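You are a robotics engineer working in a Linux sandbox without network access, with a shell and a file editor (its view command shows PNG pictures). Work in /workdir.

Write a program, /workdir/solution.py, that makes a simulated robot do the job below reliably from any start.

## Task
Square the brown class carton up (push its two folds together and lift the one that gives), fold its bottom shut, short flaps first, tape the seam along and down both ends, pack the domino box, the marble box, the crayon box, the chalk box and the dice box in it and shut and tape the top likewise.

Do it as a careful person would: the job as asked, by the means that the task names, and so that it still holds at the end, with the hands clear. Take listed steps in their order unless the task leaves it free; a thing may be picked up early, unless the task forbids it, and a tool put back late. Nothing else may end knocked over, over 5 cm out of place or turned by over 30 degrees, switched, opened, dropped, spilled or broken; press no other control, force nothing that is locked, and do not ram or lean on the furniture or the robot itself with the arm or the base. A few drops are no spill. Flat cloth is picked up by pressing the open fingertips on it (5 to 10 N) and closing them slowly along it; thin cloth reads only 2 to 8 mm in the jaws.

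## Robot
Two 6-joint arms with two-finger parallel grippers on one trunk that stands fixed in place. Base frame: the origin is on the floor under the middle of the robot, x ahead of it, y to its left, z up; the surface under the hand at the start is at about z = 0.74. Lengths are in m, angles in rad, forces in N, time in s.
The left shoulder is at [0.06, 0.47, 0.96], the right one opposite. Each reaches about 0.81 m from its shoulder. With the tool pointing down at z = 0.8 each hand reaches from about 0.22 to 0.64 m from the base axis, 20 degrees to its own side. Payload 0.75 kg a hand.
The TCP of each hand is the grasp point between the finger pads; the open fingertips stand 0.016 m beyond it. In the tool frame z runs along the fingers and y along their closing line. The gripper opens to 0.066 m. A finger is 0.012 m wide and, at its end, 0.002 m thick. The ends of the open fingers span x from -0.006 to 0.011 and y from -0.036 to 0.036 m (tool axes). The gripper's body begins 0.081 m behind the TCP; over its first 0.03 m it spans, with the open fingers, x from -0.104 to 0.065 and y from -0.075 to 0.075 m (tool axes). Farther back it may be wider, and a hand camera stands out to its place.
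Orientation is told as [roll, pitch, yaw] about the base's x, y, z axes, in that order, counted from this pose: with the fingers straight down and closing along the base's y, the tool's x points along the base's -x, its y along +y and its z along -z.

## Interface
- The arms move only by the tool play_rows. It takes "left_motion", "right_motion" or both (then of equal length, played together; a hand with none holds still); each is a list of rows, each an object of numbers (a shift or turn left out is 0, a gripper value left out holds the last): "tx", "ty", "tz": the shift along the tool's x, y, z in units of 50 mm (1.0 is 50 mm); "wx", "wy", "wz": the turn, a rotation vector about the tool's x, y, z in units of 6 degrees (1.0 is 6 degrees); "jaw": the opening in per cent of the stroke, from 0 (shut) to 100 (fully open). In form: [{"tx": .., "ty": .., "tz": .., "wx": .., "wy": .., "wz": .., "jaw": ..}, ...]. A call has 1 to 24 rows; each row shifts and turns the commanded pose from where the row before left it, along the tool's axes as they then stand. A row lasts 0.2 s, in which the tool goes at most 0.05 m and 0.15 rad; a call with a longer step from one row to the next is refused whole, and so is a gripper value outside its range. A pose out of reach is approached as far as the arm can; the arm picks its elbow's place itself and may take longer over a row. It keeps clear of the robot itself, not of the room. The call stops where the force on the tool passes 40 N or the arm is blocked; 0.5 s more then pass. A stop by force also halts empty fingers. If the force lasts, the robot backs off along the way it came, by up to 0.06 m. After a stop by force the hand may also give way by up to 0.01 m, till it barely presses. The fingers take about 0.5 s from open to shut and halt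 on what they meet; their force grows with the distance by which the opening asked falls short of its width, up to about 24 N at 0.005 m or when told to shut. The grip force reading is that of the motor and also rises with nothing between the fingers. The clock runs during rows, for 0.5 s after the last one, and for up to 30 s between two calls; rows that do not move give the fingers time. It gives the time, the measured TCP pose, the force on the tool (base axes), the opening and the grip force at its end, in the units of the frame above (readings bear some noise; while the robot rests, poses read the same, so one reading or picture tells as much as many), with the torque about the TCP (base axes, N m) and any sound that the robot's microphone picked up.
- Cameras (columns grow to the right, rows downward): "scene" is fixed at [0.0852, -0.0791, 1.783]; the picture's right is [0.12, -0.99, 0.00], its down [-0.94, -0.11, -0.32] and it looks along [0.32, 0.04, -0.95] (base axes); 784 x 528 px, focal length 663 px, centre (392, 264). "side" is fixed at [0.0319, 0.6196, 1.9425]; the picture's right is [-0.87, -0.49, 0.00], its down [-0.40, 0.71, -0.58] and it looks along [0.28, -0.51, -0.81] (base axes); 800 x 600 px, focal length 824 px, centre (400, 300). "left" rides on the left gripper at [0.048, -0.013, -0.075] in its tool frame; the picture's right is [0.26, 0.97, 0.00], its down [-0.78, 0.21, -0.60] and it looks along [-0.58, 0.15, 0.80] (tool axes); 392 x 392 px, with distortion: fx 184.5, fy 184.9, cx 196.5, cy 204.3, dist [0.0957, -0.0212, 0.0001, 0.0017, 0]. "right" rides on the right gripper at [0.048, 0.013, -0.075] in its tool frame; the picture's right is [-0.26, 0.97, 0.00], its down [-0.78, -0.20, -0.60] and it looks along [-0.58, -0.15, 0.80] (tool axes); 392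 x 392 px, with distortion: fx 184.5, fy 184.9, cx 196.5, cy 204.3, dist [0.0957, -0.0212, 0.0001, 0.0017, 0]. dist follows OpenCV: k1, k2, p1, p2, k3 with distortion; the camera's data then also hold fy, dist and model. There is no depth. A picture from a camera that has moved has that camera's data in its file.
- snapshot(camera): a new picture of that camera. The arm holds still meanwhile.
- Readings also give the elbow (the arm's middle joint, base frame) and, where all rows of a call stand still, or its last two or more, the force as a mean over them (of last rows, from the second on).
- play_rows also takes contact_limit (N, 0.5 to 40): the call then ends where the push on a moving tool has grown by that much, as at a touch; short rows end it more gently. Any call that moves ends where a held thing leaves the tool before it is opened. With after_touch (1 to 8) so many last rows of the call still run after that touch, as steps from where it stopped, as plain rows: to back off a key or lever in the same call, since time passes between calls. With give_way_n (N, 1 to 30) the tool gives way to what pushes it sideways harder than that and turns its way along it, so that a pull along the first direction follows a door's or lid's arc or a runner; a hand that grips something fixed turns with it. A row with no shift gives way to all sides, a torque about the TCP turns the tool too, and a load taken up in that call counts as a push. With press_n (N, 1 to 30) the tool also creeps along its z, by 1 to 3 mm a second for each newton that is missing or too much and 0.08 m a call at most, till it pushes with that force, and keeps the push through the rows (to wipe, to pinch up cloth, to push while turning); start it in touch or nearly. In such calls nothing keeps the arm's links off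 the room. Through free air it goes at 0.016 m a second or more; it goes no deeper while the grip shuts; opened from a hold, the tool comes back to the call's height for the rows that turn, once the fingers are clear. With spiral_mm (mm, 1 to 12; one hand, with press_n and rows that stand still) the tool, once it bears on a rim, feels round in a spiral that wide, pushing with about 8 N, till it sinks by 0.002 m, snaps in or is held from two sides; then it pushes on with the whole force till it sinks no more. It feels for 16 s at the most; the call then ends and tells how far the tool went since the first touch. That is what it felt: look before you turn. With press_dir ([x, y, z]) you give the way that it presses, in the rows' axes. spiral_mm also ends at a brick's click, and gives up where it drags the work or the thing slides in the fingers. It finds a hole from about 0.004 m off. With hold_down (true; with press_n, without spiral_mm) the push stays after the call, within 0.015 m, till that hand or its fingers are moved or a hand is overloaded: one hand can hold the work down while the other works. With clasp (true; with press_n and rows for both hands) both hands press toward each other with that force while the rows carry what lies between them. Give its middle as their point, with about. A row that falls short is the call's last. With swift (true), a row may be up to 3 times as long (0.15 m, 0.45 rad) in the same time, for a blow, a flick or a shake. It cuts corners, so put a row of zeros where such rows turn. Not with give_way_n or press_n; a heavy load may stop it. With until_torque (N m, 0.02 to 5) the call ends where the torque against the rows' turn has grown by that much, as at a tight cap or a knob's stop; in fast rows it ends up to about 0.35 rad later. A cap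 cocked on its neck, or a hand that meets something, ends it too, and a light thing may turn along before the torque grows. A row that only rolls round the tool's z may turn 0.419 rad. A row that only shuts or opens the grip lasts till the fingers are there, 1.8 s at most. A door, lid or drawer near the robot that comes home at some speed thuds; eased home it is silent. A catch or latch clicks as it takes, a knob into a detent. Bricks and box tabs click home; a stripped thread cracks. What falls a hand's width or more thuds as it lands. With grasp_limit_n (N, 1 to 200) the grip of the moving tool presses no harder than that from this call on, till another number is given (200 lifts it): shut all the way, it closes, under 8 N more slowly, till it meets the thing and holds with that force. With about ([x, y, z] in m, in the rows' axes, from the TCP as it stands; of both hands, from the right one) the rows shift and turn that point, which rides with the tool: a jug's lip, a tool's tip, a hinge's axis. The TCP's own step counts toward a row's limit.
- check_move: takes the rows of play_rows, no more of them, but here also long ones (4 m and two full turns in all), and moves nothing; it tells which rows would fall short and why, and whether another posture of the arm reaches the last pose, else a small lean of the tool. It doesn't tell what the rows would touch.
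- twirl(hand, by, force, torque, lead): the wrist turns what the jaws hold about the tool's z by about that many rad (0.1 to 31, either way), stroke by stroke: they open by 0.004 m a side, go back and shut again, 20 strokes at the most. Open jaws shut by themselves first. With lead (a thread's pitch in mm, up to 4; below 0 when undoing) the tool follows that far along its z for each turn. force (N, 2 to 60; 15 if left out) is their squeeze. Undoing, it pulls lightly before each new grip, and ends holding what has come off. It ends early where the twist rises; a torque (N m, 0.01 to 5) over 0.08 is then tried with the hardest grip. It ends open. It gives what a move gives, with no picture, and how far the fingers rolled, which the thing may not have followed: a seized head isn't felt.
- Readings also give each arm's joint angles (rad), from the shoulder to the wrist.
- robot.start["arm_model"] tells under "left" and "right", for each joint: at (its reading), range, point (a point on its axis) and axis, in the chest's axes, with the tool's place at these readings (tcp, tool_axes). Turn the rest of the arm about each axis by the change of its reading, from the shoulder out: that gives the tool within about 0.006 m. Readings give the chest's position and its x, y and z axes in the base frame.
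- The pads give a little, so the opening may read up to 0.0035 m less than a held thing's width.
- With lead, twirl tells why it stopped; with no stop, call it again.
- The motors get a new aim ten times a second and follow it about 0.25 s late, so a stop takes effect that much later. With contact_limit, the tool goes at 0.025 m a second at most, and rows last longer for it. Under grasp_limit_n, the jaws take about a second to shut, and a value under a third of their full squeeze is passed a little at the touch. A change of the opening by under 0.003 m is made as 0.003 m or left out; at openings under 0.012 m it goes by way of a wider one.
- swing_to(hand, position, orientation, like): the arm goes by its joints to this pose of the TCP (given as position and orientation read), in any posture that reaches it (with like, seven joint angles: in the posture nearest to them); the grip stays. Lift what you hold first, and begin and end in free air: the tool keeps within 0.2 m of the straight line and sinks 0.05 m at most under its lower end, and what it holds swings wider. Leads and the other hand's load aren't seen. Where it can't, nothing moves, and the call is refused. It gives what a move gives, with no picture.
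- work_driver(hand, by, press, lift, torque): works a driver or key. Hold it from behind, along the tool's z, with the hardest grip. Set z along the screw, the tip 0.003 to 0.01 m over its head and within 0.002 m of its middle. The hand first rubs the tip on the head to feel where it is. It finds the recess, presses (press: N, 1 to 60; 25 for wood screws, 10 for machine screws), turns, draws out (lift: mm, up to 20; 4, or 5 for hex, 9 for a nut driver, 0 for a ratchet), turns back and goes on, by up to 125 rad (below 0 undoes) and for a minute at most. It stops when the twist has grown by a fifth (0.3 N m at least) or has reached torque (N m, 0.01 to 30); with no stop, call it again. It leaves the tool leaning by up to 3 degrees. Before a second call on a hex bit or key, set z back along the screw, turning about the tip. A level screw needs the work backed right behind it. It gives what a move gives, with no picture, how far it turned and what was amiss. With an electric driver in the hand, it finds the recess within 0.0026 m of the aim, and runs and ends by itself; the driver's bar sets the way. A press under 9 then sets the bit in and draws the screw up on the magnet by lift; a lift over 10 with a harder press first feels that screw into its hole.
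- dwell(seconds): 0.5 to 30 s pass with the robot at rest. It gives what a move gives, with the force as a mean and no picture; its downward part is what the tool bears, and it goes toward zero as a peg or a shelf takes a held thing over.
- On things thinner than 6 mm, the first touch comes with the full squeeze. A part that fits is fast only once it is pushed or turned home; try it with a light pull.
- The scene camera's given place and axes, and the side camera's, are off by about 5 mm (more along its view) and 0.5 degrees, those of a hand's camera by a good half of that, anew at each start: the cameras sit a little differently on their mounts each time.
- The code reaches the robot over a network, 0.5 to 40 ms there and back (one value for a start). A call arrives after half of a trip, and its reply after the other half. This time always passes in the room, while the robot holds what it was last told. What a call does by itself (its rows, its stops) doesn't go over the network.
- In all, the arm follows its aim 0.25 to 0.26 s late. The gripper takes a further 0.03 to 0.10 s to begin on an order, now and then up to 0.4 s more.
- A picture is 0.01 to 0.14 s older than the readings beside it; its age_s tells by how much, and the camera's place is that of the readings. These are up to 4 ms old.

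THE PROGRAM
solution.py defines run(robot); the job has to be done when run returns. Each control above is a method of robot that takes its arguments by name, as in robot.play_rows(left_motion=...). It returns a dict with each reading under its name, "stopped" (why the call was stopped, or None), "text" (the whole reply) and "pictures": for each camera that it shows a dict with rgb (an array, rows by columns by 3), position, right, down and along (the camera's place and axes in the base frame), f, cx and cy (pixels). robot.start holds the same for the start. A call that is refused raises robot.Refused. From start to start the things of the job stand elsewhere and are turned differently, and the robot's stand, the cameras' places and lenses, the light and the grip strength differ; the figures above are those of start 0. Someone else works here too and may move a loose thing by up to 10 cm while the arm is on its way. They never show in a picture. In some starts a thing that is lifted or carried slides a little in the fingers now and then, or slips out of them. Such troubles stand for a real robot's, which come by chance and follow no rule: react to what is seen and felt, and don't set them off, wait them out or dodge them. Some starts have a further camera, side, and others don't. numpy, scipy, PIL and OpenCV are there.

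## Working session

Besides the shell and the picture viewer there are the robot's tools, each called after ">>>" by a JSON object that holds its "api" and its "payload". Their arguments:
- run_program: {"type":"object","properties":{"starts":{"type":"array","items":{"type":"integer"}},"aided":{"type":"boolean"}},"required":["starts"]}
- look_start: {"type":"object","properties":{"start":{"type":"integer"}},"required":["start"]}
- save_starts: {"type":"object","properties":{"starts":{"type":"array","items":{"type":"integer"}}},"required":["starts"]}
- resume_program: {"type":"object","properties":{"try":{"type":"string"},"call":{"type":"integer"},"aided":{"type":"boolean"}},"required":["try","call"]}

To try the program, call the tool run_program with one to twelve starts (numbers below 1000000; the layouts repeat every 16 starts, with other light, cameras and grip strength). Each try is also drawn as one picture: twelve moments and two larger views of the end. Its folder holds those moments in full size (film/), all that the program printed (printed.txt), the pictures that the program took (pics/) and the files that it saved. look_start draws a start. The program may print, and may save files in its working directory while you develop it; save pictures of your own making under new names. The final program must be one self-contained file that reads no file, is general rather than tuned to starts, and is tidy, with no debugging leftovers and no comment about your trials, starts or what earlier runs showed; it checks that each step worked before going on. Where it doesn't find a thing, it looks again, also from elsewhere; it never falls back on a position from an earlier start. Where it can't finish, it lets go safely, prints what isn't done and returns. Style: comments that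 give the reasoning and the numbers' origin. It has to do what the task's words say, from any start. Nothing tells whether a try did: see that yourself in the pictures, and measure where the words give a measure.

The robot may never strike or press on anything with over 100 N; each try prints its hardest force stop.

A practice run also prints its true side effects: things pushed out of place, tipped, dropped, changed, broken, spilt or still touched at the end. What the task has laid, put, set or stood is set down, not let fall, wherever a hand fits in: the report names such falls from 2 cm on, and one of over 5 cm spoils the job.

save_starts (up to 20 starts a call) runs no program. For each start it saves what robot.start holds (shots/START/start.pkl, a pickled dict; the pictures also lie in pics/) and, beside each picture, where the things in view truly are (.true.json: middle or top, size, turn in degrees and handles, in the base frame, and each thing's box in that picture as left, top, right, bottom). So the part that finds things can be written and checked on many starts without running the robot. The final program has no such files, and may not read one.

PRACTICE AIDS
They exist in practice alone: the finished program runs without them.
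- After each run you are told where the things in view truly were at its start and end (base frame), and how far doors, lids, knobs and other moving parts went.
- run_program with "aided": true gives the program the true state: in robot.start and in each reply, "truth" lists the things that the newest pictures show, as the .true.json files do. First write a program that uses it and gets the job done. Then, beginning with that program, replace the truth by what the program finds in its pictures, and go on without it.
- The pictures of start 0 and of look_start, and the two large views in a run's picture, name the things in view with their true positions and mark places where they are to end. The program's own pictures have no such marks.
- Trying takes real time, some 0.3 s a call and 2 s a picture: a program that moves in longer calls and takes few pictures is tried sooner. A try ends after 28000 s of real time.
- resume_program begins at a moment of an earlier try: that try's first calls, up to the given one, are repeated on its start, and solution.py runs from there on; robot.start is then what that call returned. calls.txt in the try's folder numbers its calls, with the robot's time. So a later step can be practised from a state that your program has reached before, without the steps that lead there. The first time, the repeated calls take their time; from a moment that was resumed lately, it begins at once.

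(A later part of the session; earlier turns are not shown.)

```bash
cd /workdir; ls; wc src/*.py dev/tail.py; cat dev/tail.py
```

```text
dev
pics
runs
shots
solution.py
src
start0
v
     9     42    287 src/00_head.py
   338   2016  15378 src/10_arms.py
   176   1074   7636 src/20_things.py
   163   1257   8240 src/30_poses.py
   302   2023  16868 src/32_eyes.py
   190   1271   9928 src/35_tape.py
   533   2793  28186 src/40_job.py
   251   2061  16398 dev/tail.py
  1962  12537 102921 total


# ================================================================ development only
import os, pickle, time, traceback
np.set_printoptions(precision=3, suppress=True, linewidth=200)
LOG = open('log.txt', 'w', buffering=1)
COUNT = [0]
def fmt(a):
    if isinstance(a, (float, np.floating)): return '%.3f' % a
    if isinstance(a, Carton): return 'C(%.3f,%.3f y%.1f c%.0f %s)' % (*a.middle[:2], a.yaw, a.corner, ' '.join('%s%.0f' % (k[0].upper(), v) for k, v in a.flaps.items()))
    if isinstance(a, Clasp): return 'K(%s p%d g%d c%d)' % (a.out[:2].round(), a.pitch, a.give, a.camera)
    if isinstance(a, dict): return fmt(tuple(a.values()))
    if isinstance(a, Blank): return 'B(%.3f,%.3f y%.1f c%.0f)' % (*a.middle[:2], a.yaw, a.corner)
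    if isinstance(a, tuple): return '(' + ' '.join(map(fmt, a)) + ')'
    return str(a)
def note(*a): print(COUNT[0], *map(fmt, a), file=LOG)
_call = Arms.call
def call(self, name, **k):
    reply = _call(self, name, **k); COUNT[0] += 1
    for l in reply['text'].split('\n'):
        if not l.startswith(('left_', 'right_', 'chest', 'time_s', 'taken', 'left joints allow', 'right joints allow', 'stops so far')) and l: note('  !!', l[:200])
    return reply
Arms.call = call
_follow = Arms.follow
def follow(self, paths, *a, **k):
    try: _follow(self, paths, *a, **k)
    finally:
        for h in paths:
            p = self.pose(h); note('    ~', h[0], 't=%.1f' % self.reply['time_s'], 'at', p[0], 'miss', ((paths[h][-1][0] - p[0]) * 1000).round().astype(int), 'rot', Rotation.from_matrix(paths[h][-1][1] @ p[1].T).as_rotvec(degrees=True).round().astype(int),
                 'bias', (self.bias[h][0] * 1000).round().astype(int), 'F', self.force(h).round().astype(int), 'w %.4f' % self.width(h), 'q', self.joints(h).round(1))
Arms.follow = follow
Job.note = staticmethod(note)

class Truth:
    "what the truth lists of the newest pictures say"
    def __init__(s, arms): s.arms = arms; s.all = {}; s.take(arms.reply)
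    def take(s, r):
        new = {t['name'].replace('brown class carton ', ''): t for t in r.get('truth') or []}; s.all.update(new); return new
    def look(s, cams=('scene', 'side', 'right', 'left'), tag=None):
        T = {}; pics = {}
        for c in cams:
            if c != cams[0] and len(cams) > 1 and (tag in ('blank', 'goods') or sum('flap' in k for k in T) >= 5 and any('wall' in k for k in T)): break
            try: r = s.arms.call('snapshot', camera=c)
            except s.arms.robot.Refused: continue
            T.update(s.take(r)); pics[c] = r['pictures'][c]
        if tag and not os.environ.get('DRY'):
            os.makedirs('looks', exist_ok=True)
            pickle.dump(dict(truth=T, pictures={k: {a: b for a, b in p.items() if a != 'rgb'} for k, p in pics.items()}, call=COUNT[0], tag=tag,
                             poses={h: s.arms.pose(h) for h in HANDS}, widths={h: s.arms.width(h) for h in HANDS}), open('looks/%d.pkl' % COUNT[0], 'wb'))
        return T
    @staticmethod
    def walls(T):
        "centre of each wall and the carton's own axes u (left->right wall) and a (to the top flaps)"
        W = {}; u = a = d = None
        for w in ('front', 'back', 'left', 'right'):
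            for e, sg in (('bottom', 1), ('top', -1)):
                t = T.get(f'{w} {e} flap')
                if t:
                    ax = np.array(t['axis'])
                    if w == 'front': u = -sg * ax
                    if w == 'back': u = sg * ax
                    if w == 'left': d = sg * ax
                    if w == 'right': d = -sg * ax
            t = T.get(w + ' wall')
            if t: a = -np.array(t['axis'])
        if a is None and u is not None and d is not None: a = unit(np.cross(d, u))
        if a is None: return None
        for w in ('front', 'back', 'left', 'right'):
            for e, sg in (('bottom', 1), ('top', -1)):
                t = T.get(f'{w} {e} flap')
                if t: W[w] = np.array(t['pivot']) + sg * a * (0.0505 if w in ('front', 'back') else 0.047)
            t = T.get(w + ' wall')
            if t: W[w] = np.array(t['centre'])
        th = [t['now'] if w != 'back' else 180 - t['now'] for w in ('left', 'right', 'back') for t in [T.get(w + ' wall')] if t]
        th = np.mean(th) if th else np.degrees(np.arccos(np.clip(unit(u) @ unit(d), -1, 1)))
        if 'left' in W and 'right' in W: u = W['right'] - W['left']
        if u is None: u = turn(a, th) @ d
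        u = unit(u); d = turn(a, -th) @ u
        off = dict(front=-WIDTH / 2 * d, back=WIDTH / 2 * d, left=-LENGTH / 2 * u, right=LENGTH / 2 * u)
        return np.mean([W[w] - off[w] for w in W], axis=0), u, d, a, th
    def state(s, T, guess=None):
        got = s.walls(T)
        if got is None:
            t, i = T.get('brown class carton'), T.get('inside')
            if not t and not i: return None
            u = way((t or i)['yaw']); th = getattr(guess, 'corner', 90.0)
            if (t['tilt'] < 45) if t else isinstance(guess, Blank):
                return Blank(level(t['centre'] if t else np.array(i['top']) + 0.0445 * np.cross(Z, u)), bearing(u), th)
            if not t or guess is None: return None
            if u @ way(-45) < 0: u = -u
            d = turn(Z, th) @ u; m = min((level(t['centre']) + k * WIDTH / 2 * d for k in (1, -1)), key=lambda m: np.linalg.norm(m - guess.middle))
            return Carton(m, bearing(u), t['centre'][2] + WALL / 2, th + 0.001, dict.fromkeys(ENDS + SIDES, np.nan))
        m, u, d, a, th = got
        if abs(a[2]) < 0.7: return Blank(level(m - WIDTH / 2 * d), bearing(u), th)
        e = 'bottom' if a[2] < 0 else 'top'; names = dict(left='left', right='right', near='front', far='back')
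        if np.cross(u, d)[2] < 0: d = -d; th = 180 - th; names.update(near='back', far='front')
        if u @ way(-45) < 0: u = -u; names = dict(left='right', right='left', near=names['far'], far=names['near'])
        return Carton(level(m), bearing(u), m[2] + WALL / 2, th, {k: T.get(f'{w} {e} flap', {}).get('now', np.nan) for k, w in names.items()})

def check(self, tag):
    if os.environ.get('DRY'): return
    T = TRUTH[0].look(tag=tag); c = TRUTH[0].state(T, self.carton or self.blank); a = self.arms
    note('==', tag, 't=%.0f' % a.reply['time_s'], c, 'rim %.3f' % c.rim if isinstance(c, Carton) else '',
         *['%s miss %s F %s w %.4f' % (h[0], (a.missing(h) * 1000).round().astype(int), a.force(h).round().astype(int), a.width(h)) for h in HANDS if np.linalg.norm(a.aim[h][0] - PARKED[h][0]) > 0.02])
Job.check = check

class TrueEyes:
    def __init__(s, arms): s.arms = arms
    def look(s, tag, guess):
        T = TRUTH[0].look(tag=tag)
        if tag != 'blank' and not os.environ.get('DRY') and TRUTH[0].walls(T) is None and np.linalg.norm(s.arms.aim['right'][0] - PARKED['right'][0]) < 0.02:
            s.arms.travel({'right': (np.array([0.3, -0.32, 1.12]), frame(lean(way(-120), 25), way(-120)))}); T.update(TRUTH[0].look(['right'], tag=tag + '2')); s.arms.travel({'right': PARKED['right']})
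        c = TRUTH[0].state(T, guess); note('eyes', tag, c); return c
    def goods(s):
        T = TRUTH[0]; T.look(tag='goods'); out = {}
        for n, size in BOXES.items():
            t = T.all[n + ' box']; out[n] = Block(np.array(t['centre']) + Z * size[2] / 2, t['yaw'], *size[:2])
        t = T.all.get('goods board')
        if t: out['board'] = Block(np.array(t['centre']) + Z * 0.005, t['yaw'], *BOARD[:2])
        else: out['board'] = Block(level(np.mean([b.top for b in out.values()], 0)) + Z * 0.749, out['domino'].yaw + 90, *BOARD[:2])
        return out
    def gun(s):
        T = TRUTH[0]
        if 'blue tape gun' not in T.all:
            s.arms.travel({'right': (np.array([0.36, -0.56, 1.0]), TOOL_DOWN)}); T.look(['right'], tag='gun'); s.arms.travel({'right': PARKED['right']})
        t = T.all['blue tape gun']; return Gun(np.array(t['handles'][0]), t['yaw'])
    def blank(s): return replace(s.look('blank', Blank(X, 0)), corner=0)
    def tube(s, guess): return s.look('tube', guess) or guess
    def carton(s, guess):
        c = s.look('carton', guess)
        if not isinstance(c, Carton): raise Snag('not standing')
        if abs(near_angle(c.yaw - guess.yaw, 0)) > 90: c.flaps = dict(zip(ENDS + SIDES, [c.flaps[k] for k in ENDS[::-1] + SIDES[::-1]]))
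        c.yaw = near_angle(c.yaw, guess.yaw, 180)
        c.flaps = {k: guess.flaps[k] if np.isnan(v) else v for k, v in c.flaps.items()}; c.rim = guess.rim
        return c
if 'Eyes' not in globals(): Eyes = TrueEyes
TRUTH = [None]

def run(robot):
    job = Job(robot); TRUTH[0] = Truth(job.arms); first = 0
    def state():
        return dict(job={k: (type(v).__name__, v) for k, v in vars(job).items() if k not in ('arms', 'eyes')}, arms={k: v for k, v in vars(job.arms).items() if k not in ('robot', 'reply')},
                    eyes={k: v for k, v in vars(job.eyes).items() if k != 'arms'}, reply={k: v for k, v in job.arms.reply.items() if k != 'pictures'}, count=COUNT[0], all=TRUTH[0].all)
    class P(pickle.Pickler):
        def persistent_id(s, o): return (type(o).__name__, vars(o)) if type(o).__name__ in ('Block', 'Blank', 'Carton', 'Gun', 'Camera') else None
    class U(pickle.Unpickler):
        def persistent_load(s, p): o = object.__new__(globals()[p[0]]); vars(o).update(p[1]); return o
    if RESUME:
        first = RESUME[1]; d = U(open('/workdir/runs/%s/state/%d.pkl' % RESUME, 'rb')).load()
        vars(job).update({k: v[1] for k, v in d['job'].items()}); vars(job.arms).update(d['arms']); vars(job.eyes).update(d['eyes']); job.arms.reply = d['reply']; COUNT[0] = d['count']; TRUTH[0].all = d['all']
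    os.makedirs('state', exist_ok=True)
    for i, step in list(enumerate([eval('lambda: '+s,dict(globals(),j=job)) for s in STEPS.split(';')] if STEPS else job.steps()))[0 if STEPS else first:LAST]:
        P(open('state/%d.pkl' % i, 'wb')).dump(state()); note('#### step', i, getattr(step, '__name__', ''), 't=%.0f' % job.arms.reply['time_s']); t0 = time.process_time()
        try: step()
        except Exception as e:
            note('FAILED', repr(e), ' < '.join('%s:%d' % (f.name, f.lineno) for f in traceback.extract_tb(e.__traceback__)[::-1])); job.check('failed'); print('failed', i, repr(e)); return
    P(open('state/%d.pkl' % (i + 1), 'wb')).dump(state()); note('#### end', i + 1)


def true_gun(g, guess):
    "axes of the gun from its centre, handle, yaw and tilt"
    e = np.array(g['centre']) - np.array(g['handles'][0])
    def res(v):
        A = Rotation.from_rotvec(v).as_matrix() @ guess
        return np.r_[(A @ (0.0934, 0.017, 0) - e) / 0.0005, (np.degrees(np.arccos(A[2, 2])) - g['tilt']) / 0.3, near_angle(bearing(A[:, 0]) - g['yaw'], 0) / 0.3 * 0.3, v / 0.3]
    s = least_squares(res, np.zeros(3)); A = Rotation.from_rotvec(s.x).as_matrix() @ guess
    return np.array(g['handles'][0]) - A @ GUN_HANDLE, A, np.degrees(guess.T @ s.x).round(), s.cost

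def true_roller(taper):
    T = TRUTH[0].look(['side'], tag=None); g = T.get('blue tape gun')
    if not g or not g.get('handles'): T = TRUTH[0].look(['scene']); g = T.get('blue tape gun')
    if not g or not g.get('handles'): return 'unseen'
    c = TRUTH[0].state(T, taper.carton) or taper.carton; A = turn(Z, c.yaw)
    p, R, off, cost = true_gun(g, held(taper.arms.pose('right'))[1]); R = A.T @ R
    return 'true %s tilt %.0f twist/swivel/rock %s axis %s cost %.1f' % ((p - c.at(0)) @ A, np.degrees(np.arctan2(-R[2, 0], R[0, 0])), off, R[:, 2].round(2), cost)

def look_ends(j):
    c = j.carton
    for h, s in (('right', 1), ('left', -1)):
        p = c.at(s * 0.19, 0, 0.06), frame(lean(s * c.u, 25), -s * c.u)
        for l in (25, 15, 5, -5):
            p = c.at(s * 0.2, 0, 0.03), frame(lean(s * c.u, l), -s * c.u)
            if reach(h, [p]) > 0.005: break
        j.arms.travel({h: shifted(p, 0.06 * Z)}); j.arms.go(h, p); TRUTH[0].look([h], tag='end'); j.arms.shift(h, 0.08 * Z); j.park(h)

def peek(j):
    j.take_gun(); t = Taper(j.arms, j.carton)
    for place, tilt in (((0.09, 0, 0.045), 62), ((0.09, 0.02, 0.03), 62), ((0.03, -0.015, 0.03), 62), ((0.165, 0, 0.0), 85)):
        t.move([(np.array(place) + t.sag, tilt)]); note(t.read(), true_roller(t)); TRUTH[0].look(['left'], tag='peek')
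    TRUTH[0].look(['right'], tag='peek')

def to_anchor(j):
    arms, carton = j.arms, j.carton
    j.unload('left'); anchor = anchor_pose(carton)
    arms.go('left', shifted(backed(anchor, 0.06), -0.05 * carton.u), jaw=0); arms.go('left', shifted(anchor, 0.015 * Z)); arms.settle('left')
    arms.go('left', anchor, step=0.006); arms.press('left', 13); j.check('anchor')

def exp1(j):
    j.take_gun(); t = Taper(j.arms, j.carton); face = FACES['top']
    for k, side in enumerate((0, 0.008, 0.016, -0.008, -0.016, -0.024, -0.032, -0.01)):
        t.press_on(face, (0.1, 0.07)[k % 2], side, 0.035 if k == 0 else 0.015)
        note('dab', side, t.read(), t.rips(), j.arms.force('right'), true_roller(t)); t.lift(face, 0.02)
    t.press_on(face, 0.1, -0.01, 0.015)
    for k in range(10):
        t.move([(t.place - 0.01 * X, face.tilt)]); note('roll', t.read(), t.rips())
    note(true_roller(t)); to_anchor(j)
    for k in range(13):
        t.move([(t.place - 0.01 * X, face.tilt)]); note('roll', t.read(), t.rips())
    note(true_roller(t)); t.lift(face, 0.02); j.T = dict(place=t.place, tilt=t.tilt, sag=t.sag)

def exp2(j, tilts):
    t = object.__new__(Taper); t.arms, t.carton, t.side, t.level = j.arms, j.carton, 0, 0.005; vars(t).update(j.T); via = [(np.array([-0.15, 0, 0.08]), 45), (np.array([-0.18, 0, 0.04]), 35)]
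    for tilt, sq, side in tilts:
        face = replace(FACES['left'], tilt=tilt, squeeze=sq)
        t.press_on(face, -0.012, side, 0.02, via); via = ()
        note('dab', tilt, sq, t.read(), t.rips(), j.arms.force('right') @ turn(Z, j.carton.yaw), true_roller(t))
        for k in range(4): t.move([(t.place + 0.007 * Z, face.tilt)]); note('roll', t.read(), t.rips(), j.arms.force('right') @ turn(Z, j.carton.yaw))
        note(true_roller(t)); t.lift(face, 0.02); t.move([(np.array([-0.18, 0, 0.08]), 30)]); note(true_roller(t))

def exp_hover(j):
    a = j.arms
    def shot(h, tag): TRUTH[0].look([h], tag=tag)
    shot('left', 'park'); shot('right', 'park')
    for n in BOXES:
        b = j.things[n]
        def room(o, floor):
            p = box_grip(b, *o); return min(reach('left', [p, shifted(p, 0.05 * Z), backed(p, 0.08)]), j.clearance(hand_points(p, STROKE), ['beyond', n, 'board']) + 0.012)
        o = roomiest(((t, p, c, k) for k in (0, 8, -8, 15, -15) for p in (15, 25, 35, 45) for c in (-1, 1) for t in (1, -1)), room, 'x', enough=0.018)
        note(n, o, room(o, 0)); p = box_grip(b, *o)
        a.travel({'left': j.clear_of('left', p, 0.13)}); a.correct('left'); a.go('left', backed(p, 0.07)); a.settle('left', rounds=2); shot('left', n)
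        if n in ('domino', 'dice'): a.go('left', backed(p, 0.035)); a.settle('left', rounds=2); shot('left', n)
        a.go('left', j.clear_of('left', p, 0.13))
    j.park('left'); path = j.way_to_gun()
    a.travel({'right': path[0]}, {'right': 100}); shot('right', 'gun'); a.follow({'right': path[1:-5]}); shot('right', 'gun'); a.follow({'right': path[-5:-2]}); a.correct('right'); a.go('right', shifted(path[-2], 0.012 * Z)); a.settle('right'); shot('right', 'gun')
    a.follow({'right': path[-3::-1]}); j.park()

def exp_cal(j, count=16):
    a = j.arms; b = j.eyes.blank(); target = b.at(WIDTH / 2); rng = np.random.default_rng(1)
    for h in HANDS:
        s = 1 if h == 'left' else -1; look = unit(np.array([-0.58, 0.15 * s, 0.8]) + [0.15, 0, 0]); cands = []
        while len(cands) < 400:
            R = Rotation.random(random_state=rng).as_matrix()
            if (R @ look)[2] > -0.72 or R[2, 2] > -0.1: continue
            p = target - R @ look * rng.uniform(0.3, 0.42) - R @ (0.048, -0.013 * s, -0.075), R
            if reach(h, [p]) > 0.015 and hand_points(p, STROKE)[:, 2].min() > 0.88 and hand_points(p, STROKE)[:, 0].max() < 0.6 and p[0][0] > 0.25: cands.append(inverse(h, p))
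        cands = np.array(cands); chosen = [cands[0]]
        while len(chosen) < count: chosen.append(cands[np.argmax(np.min([np.linalg.norm((cands - c) * [2, 2, 2, 1, 1.5, 0.6], axis=1) for c in chosen], axis=0))])
        q = a.joints(h)
        while chosen:
            q = chosen.pop(int(np.argmin([np.abs(c - q).max() for c in chosen]))); a.travel({h: forward(h, q)}); TRUTH[0].look([h], tag='cal')
        j.park(h)
```

```bash
cd /workdir; cat src/32_eyes.py
```

```text
# ---------------------------------------------------------------- seeing
# Hue, its tolerance, and the least and most saturation; wide enough for the cameras' colour casts.
COLOURS = {'table': (140, 55, 0.1, 0.33), 'card': (35, 18, 0.25, 0.62), 'domino': (136, 22, 0.33, 1), 'marble': (48, 9, 0.62, 1),
           'crayon': (0, 14, 0.5, 1), 'chalk': (218, 14, 0.38, 1), 'dice': (266, 18, 0.33, 1)}


def moved(pose, change):
    """A pose after a shift and a turn (a rotation vector), both in its own axes."""
    return pose[0] + pose[1] @ change[:3], pose[1] @ Rotation.from_rotvec(change[3:]).as_matrix()


def compose(pose, local):
    return pose[0] + pose[1] @ local[0], pose[1] @ local[1]


def climb(score, start, steps, halvings=5):
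    """Step each value either way for as long as that pays, then halve the steps."""
    best, most = np.array(start, float), score(start)
    for scale in 0.5 ** np.arange(halvings):
        before = -np.inf
        while most > before:
            before, origin = most, best
            for move in [*np.diag(steps) * scale, *np.diag(steps) * -scale, None]:
                tried = best + (best - origin if move is None else move)      # at last, on along a ridge
                if (found := score(tried)) > most:
                    best, most = tried, found
    return best, most


class View:
    """A picture without its lens's distortion, and the pose of its camera (right, down, along).
    A shape is a list of convex solids, each given by its corners."""

    def __init__(self, picture, pose):
        self.pose = pose
        self.lens = np.array([[picture['f'], 0, picture['cx'] - 0.5], [0, picture.get('fy', picture['f']), picture['cy'] - 0.5], [0, 0, 1]])
        rgb = cv2.undistort(np.float32(picture['rgb']) / 255, self.lens, np.float64(picture.get('dist', [0] * 5)))
        self.rgb = cv2.GaussianBlur(rgb, (0, 0), 0.7)
        self.hue, self.saturation, self.value = cv2.split(cv2.cvtColor(self.rgb, cv2.COLOR_RGB2HSV))

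    def colour(self, *names):
        found = np.zeros(self.hue.shape, bool)
        for hue, within, least, most in map(COLOURS.get, names):
            found |= (np.abs(near_angle(self.hue - hue, 0)) < within) & (self.saturation > least) & (self.saturation <= most)
        return np.float32(found & (self.value > 0.13))

    def white(self):
        return np.float32((self.saturation < 0.2) & (self.value > 0.5)) * (1 - self.colour('table'))

    def pixels(self, points, pose=None):
        position, axes = pose or self.pose
        seen = (points - position) @ axes @ self.lens.T
        return seen[..., :2] / np.maximum(seen[..., 2:], 0.01)

    def point(self, pixel, z):
        ray = self.pose[1] @ np.linalg.solve(self.lens, (*pixel, 1))
        return self.pose[0] + ray * (z - self.pose[0][2]) / ray[2]

    def stencil(self, shape):
        """The shape's outline, filled in: the part of the picture that holds it, its mask there, and its whole area."""
        solids = [np.clip(self.pixels(solid), -300, 1100) for solid in shape]
        low, high = np.int32(np.vstack(solids).min(axis=0)) - 1, np.int32(np.vstack(solids).max(axis=0)) + 2
        mask = np.zeros((high - low)[::-1], np.uint8)
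        for solid in solids:
            cv2.fillConvexPoly(mask, cv2.convexHull(np.int32(16 * (solid - low))), 1, shift=4)
        (left, top), (right, bottom) = np.clip([low, high], 0, self.hue.shape[::-1])
        return np.s_[top:bottom, left:right], mask[top - low[1]:, left - low[0]:][:bottom - top, :right - left], cv2.countNonZero(mask)

    def mask(self, shape):
        whole, (window, mask, _) = np.zeros(self.hue.shape, np.float32), self.stencil(shape)
        whole[window] = mask
        return whole

    def cover(self, evidence, shape):
        """The sum of the evidence within the shape's outline, and the area of that."""
        window, mask, area = self.stencil(shape)
        return float((evidence[window] * mask).sum()), area

    def blobs(self, colour, z):
        """Where the larger patches of a colour are, if they are at this height."""
        _, _, stats, middles = cv2.connectedComponentsWithStats(np.uint8(cv2.dilate(self.colour(colour), np.ones((3, 3)))))
        return [self.point(middle, z) for middle, area in zip(middles[1:], stats[1:, cv2.CC_STAT_AREA]) if area > 60]

    def rim(self, shape):
        """Pixels at which card borders on the table, of those patches of card that lie mostly in the shape."""
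        count, labels = cv2.connectedComponents(cv2.morphologyEx(np.uint8(self.colour('card')), cv2.MORPH_OPEN, np.ones((3, 3))))
        inside = np.bincount(labels.ravel(), self.mask(shape).ravel()) / np.bincount(labels.ravel())
        card = np.uint8((inside > 0.4)[labels] & (labels > 0))
        table = cv2.dilate(cv2.erode(self.colour('table'), np.ones((3, 3))), np.ones((9, 9)))
        return np.argwhere((card - cv2.erode(card, np.ones((3, 3)))) * table)[:, ::-1]

    def beyond(self, pixels, shape, pose):
        """How far these pixels lie outside the shape's outline, seen from this pose."""
        distances = []
        for solid in shape:
            corners = self.pixels(solid, pose)
            corners = corners[cv2.convexHull(np.float32(corners), returnPoints=False)[:, 0]]
            sides = np.roll(corners, -1, axis=0) - corners
            normals = sides[:, ::-1] * (1, -1) / np.linalg.norm(sides, axis=1)[:, None]
            distances.append(((pixels[:, None] - corners) * normals).sum(axis=2).max(axis=1))
        return np.min(distances, axis=0)


def match(sights, shape, starts, steps, tries=3):
    """The values for which shape(values) covers most evidence in some (view, evidence), and the share of the
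    outline that the best of those views speaks for."""
    def score(values):
        solids = shape(values)
        return sum(view.cover(evidence, solids)[0] for view, evidence in sights)

    ends = [climb(score, start, steps, 2) for start in sorted(starts, key=score, reverse=True)[:tries]]
    if not ends:
        return None, 0.0
    best, _ = climb(score, max(ends, key=lambda end: end[1])[0], np.divide(steps, 2), 4)
    return best, max(np.divide(*view.cover(evidence >= 1, shape(best))) for view, evidence in sights)


FINGER_CORNERS = np.array([(0.0095, -FINGER, TIP), (0.0095, FINGER, TIP)])      # the ones that a hand's camera sees best


def finger_corners(views, mount):
    """The pixels of the open fingertips' corners. In the mean of several views the card is behind them, and redder."""
    red, found = np.mean([view.rgb[..., 0] for view in views], axis=0), []
    for corner in FINGER_CORNERS:
        pixel, along_end, along_finger = views[0].pixels(corner - [(0, 0, 0), (0.01, 0, 0), (-0.002, -0.1 * corner[1], 0.01)], mount)
        left, top = np.int32(pixel) - 24
        window = np.uint8(255 * red[top:top + 48, left:left + 48])
        dark = np.argwhere(cv2.threshold(window, 0, 1, cv2.THRESH_BINARY_INV | cv2.THRESH_OTSU)[1])[:, ::-1] + (left, top)
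        out = unit(unit(pixel - along_end) + unit(pixel - along_finger))
        found.append(dark[np.argsort(dark @ out)[-3:]].mean(axis=0) + 1.5 * out)      # blur rounds the corner off
    return np.array(found)


def calibrate(blank, scene, shots, mounts):
    """Fit the outline of the flat carton in the scene and in each hand's (view, joints). Returns the carton, the scene
    camera's pose, and for each hand the offsets of its joints and the pose of its camera in the tool."""
    tips = {hand: finger_corners([view for view, _ in shots[hand]], mounts[hand]) for hand in HANDS}
    # What each value is likely to be off by: the carton, the cameras as the task tells it, and 3 degrees a joint.
    camera = np.array([0.005, 0.005, 0.01] + [np.radians(0.5)] * 3)
    spread = np.concatenate([(0.05, 0.05, 10), camera] + [np.full(6, np.radians(3)), 0.6 * camera] * 2)

    def unpack(values):
        shift, lens, *arms = np.split(values * spread, np.arange(3, 33, 6))
        flat = Blank(blank.middle + level(shift), blank.yaw + shift[2])
        return flat, moved(scene.pose, lens), dict(zip(HANDS, arms[::2])), {hand: moved(mounts[hand], arm) for hand, arm in zip(HANDS, arms[1::2])}

    def cameras(values):
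        flat, fixed, offsets, riding = unpack(values)
        return flat.shape(), riding, [(scene, fixed)] + [(view, compose(forward(hand, joints + offsets[hand]), riding[hand]))
                                                          for hand in HANDS for view, joints in shots[hand]]

    def misses(values):
        shape, riding, posed = cameras(values)
        return np.concatenate([values] + [view.beyond(rim, shape, pose) / 1.5 for (view, pose), rim in zip(posed, rims)] + [
            (shots[hand][0][0].pixels(FINGER_CORNERS, riding[hand]) - tips[hand]).ravel() for hand in HANDS])

    values = np.zeros(len(spread))
    for loss in 'soft_l1', 'cauchy':
        shape, _, posed = cameras(values)
        for view, pose in posed:
            view.pose = pose if view is not scene else view.pose
        rims = [rim[::max(1, len(rim) // 40)] for rim in (view.rim(shape) for view, _ in posed)]
        fit = least_squares(misses, values, loss=loss, ftol=1e-4, max_nfev=40)
        values = fit.x
    return *unpack(values), 1.5 * np.median(np.abs(fit.fun[len(values):]))


def viewpoints(hand, target, count, above=0.88):
    """Postures from which the hand's camera sees the target over its fingertips, as unlike each other as can be."""
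    sight, eye = frame(np.array([-0.43, -0.15 * MIRROR[hand], 0.8]), X), np.array([0.048, 0.013 * MIRROR[hand], -0.075])
    postures = []
    for tilt, side, roll in itertools.product((10, 25, 40), range(0, 360, 45), range(0, 360, 45)):
        axes = frame(lean(way(side), tilt), way(roll)) @ sight.T
        pose = target - 0.34 * lean(way(side), tilt) - axes @ eye, axes
        hull = hand_points(pose, STROKE)
        if reach(hand, [pose]) > 0.015 and hull[:, 2].min() > above and hull[:, 0].max() < 0.58 and pose[0][0] > 0.25:
            postures.append(inverse(hand, pose))
    chosen = sorted(postures, key=lambda q: np.abs(q - inverse(hand, PARKED[hand])).max())[:1]
    while len(chosen) < min(count, len(postures)):
        # The nearer a joint is to the shoulder, the more it moves the hand.
        chosen.append(max(postures, key=lambda q: np.linalg.norm((q - chosen) * (2, 2, 2, 1, 1.5, 0.6), axis=1).min()))
    return chosen


class Eyes:
    """Finds the things of the job by laying their outlines over the pictures. What is grey, as the arms are, counts
    neither for nor against a thing, so that it may be partly hidden."""

    def __init__(self, arms):
        self.arms, self.fixed, self.mounts = arms, None, {}

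    def view(self, camera='scene'):
        picture = self.arms.call('snapshot', camera=camera)['pictures'][camera]
        given = np.array(picture['position']), frame(np.array(picture['along']), np.array(picture['right']))
        if camera == 'scene':
            return View(picture, self.fixed or given)
        position, axes = self.arms.read_pose(camera)
        mount = self.mounts.setdefault(camera, ((given[0] - position) @ axes, axes.T @ given[1]))
        return View(picture, compose(self.arms.pose(camera), mount))

    def tour(self, hand, postures):
        """Views from these postures, the nearest first, with the joints as they were."""
        postures, shots = list(postures), []
        while postures:
            postures.sort(key=lambda q: np.abs(q - self.arms.joints(hand)).max())
            self.arms.travel({hand: forward(hand, postures.pop(0))}, {hand: 100})
            shots.append((self.view(hand), self.arms.joints(hand)))
        self.arms.travel({hand: PARKED[hand]})
        return shots

    def search(self, what, find, hand, near, above=0.88):
        """find(views) gives a thing or None. The scene camera is asked first, and then the hand looks from two sides."""
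        views = [self.view()]
        found = find(views)
        if found is None and hand:
            found = find(views + [view for view, _ in self.tour(hand, viewpoints(hand, near, 3, above))])
        if found is None:
            raise Snag(f'{what} is not to be seen')
        return found

    def calibrate(self):
        """The joints' readings are off by up to 7 degrees, which puts the tape gun's roller 3 cm from where it is read.
        The offsets do not change, and eight views of the flat carton from each hand give them to about 0.3 degrees."""
        for _ in range(3):
            blank = self.blank()
            shots = {hand: self.tour(hand, viewpoints(hand, blank.at(WIDTH / 2), 8)) for hand in HANDS}
            if np.linalg.norm(self.blank().footprint() - blank.footprint(), axis=1).max() > 0.008:
                continue        # it has been moved meanwhile
            blank, fixed, offsets, mounts, miss = calibrate(blank, self.view(), shots, self.mounts)
            note('calibrated', blank, miss, *[np.degrees(offsets[hand]) for hand in HANDS], *[mounts[hand][0] * 1000 for hand in HANDS])
            if miss < 1:
                self.fixed, self.mounts = fixed, mounts
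                for hand in HANDS:
                    self.arms.offsets[hand] += offsets[hand]
                return
        raise Snag('the cameras and the arms do not agree')

    def blank(self):
        def find(views):
            starts = itertools.product(np.arange(0.28, 0.58, 0.05), np.arange(-0.4, 0.05, 0.05), range(-130, -49, 16))
            values, share = match([(view, view.colour('card') - view.colour('table')) for view in views],
                                  lambda v: Blank(level(v), v[2]).shape(), starts, (0.02, 0.02, 6))
            note('blank', values, share)
            return Blank(level(values), values[2]) if share > 0.8 else None

        return self.search('the flat carton', find, 'right', np.array([0.42, -0.25, TABLE]))

    @staticmethod
    def gun_in(views, near=None):
        """Its handle and hub are blue as the chalk box is, but it is on the right."""
        height = TABLE + GUN_THICK / 2

        def gun(values):
            return Gun(level(values) + Z * height, values[2])

        spots = [spot for view in views for spot in view.blobs('chalk', height) if 0.15 < spot[0] < 0.8 and -0.95 < spot[1] < -0.3]
        starts = [(*(spot - back * way(yaw))[:2], yaw) for spot in spots for yaw in range(-75, 76, 15) for back in (0, 0.13)]
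        values, share = match([(view, view.colour('chalk') - view.colour('table', 'card')) for view in views],
                              lambda v: gun(v).shape(), starts + ([(*near.handle[:2], near.yaw)] if near else []), (0.01, 0.01, 6))
        note('gun', values, share)
        return gun(values) if share > 0.7 else None

    def gun(self):
        return self.search('the tape gun', self.gun_in, 'right', np.array([0.45, -0.56, TABLE]))

    @staticmethod
    def box_in(views, name, floor, where):
        """The box whose foot is at the height floor(place), at a place that where(place) allows. Its label is white."""
        size = BOXES[name]

        def box(values):
            return Block(level(values) + Z * (floor(level(values)) + size[2]), values[2], *size)

        spots = [spot for view in views for spot in view.blobs(name, TABLE + size[2]) if where(spot)]
        sights = [(view, view.colour(name) + 0.4 * view.white() - 0.6 * view.colour('card', 'table')) for view in views]
        values, share = match(sights, lambda v: box(v).shape(), [(*spot[:2], yaw) for spot in spots for yaw in range(0, 180, 20)], (0.008, 0.008, 8))
        note('box', name, values, share)
        return box(values) if share > 0.1 else None

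    @staticmethod
    def board_in(views, boxes, blank):
        """The board is brown as the carton is, and the boxes stand on it."""
        def board(values):
            return Block(level(values) + Z * (TABLE + BOARD[2]), values[2], *BOARD)

        sights = [(view, (view.colour('card') + view.mask([box.shape()[0] for box in boxes])).clip(0, 1) * (1 - view.mask(blank.shape()))
                   - view.colour('table')) for view in views]
        middle = np.mean([box.top for box in boxes], axis=0)
        values, share = match(sights, lambda v: board(v).shape(), [(*middle[:2], yaw) for yaw in range(0, 180, 15)], (0.015, 0.015, 6))
        note('board', values, share)
        return board(values) if share > 0.6 else None

    def goods(self, blank):
        def find(views):
            found = {name: self.box_in(views, name, lambda place: TABLE + BOARD[2], lambda place: 0.2 < place[0] < 0.8 and -0.2 < place[1] < 0.7)
                     for name in BOXES}
            found['board'] = all(found.values()) and self.board_in(views, list(found.values()), blank)
            return found if all(found.values()) else None

        return self.search('one of the boxes', find, 'left', np.array([0.48, 0.2, TABLE]))
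```

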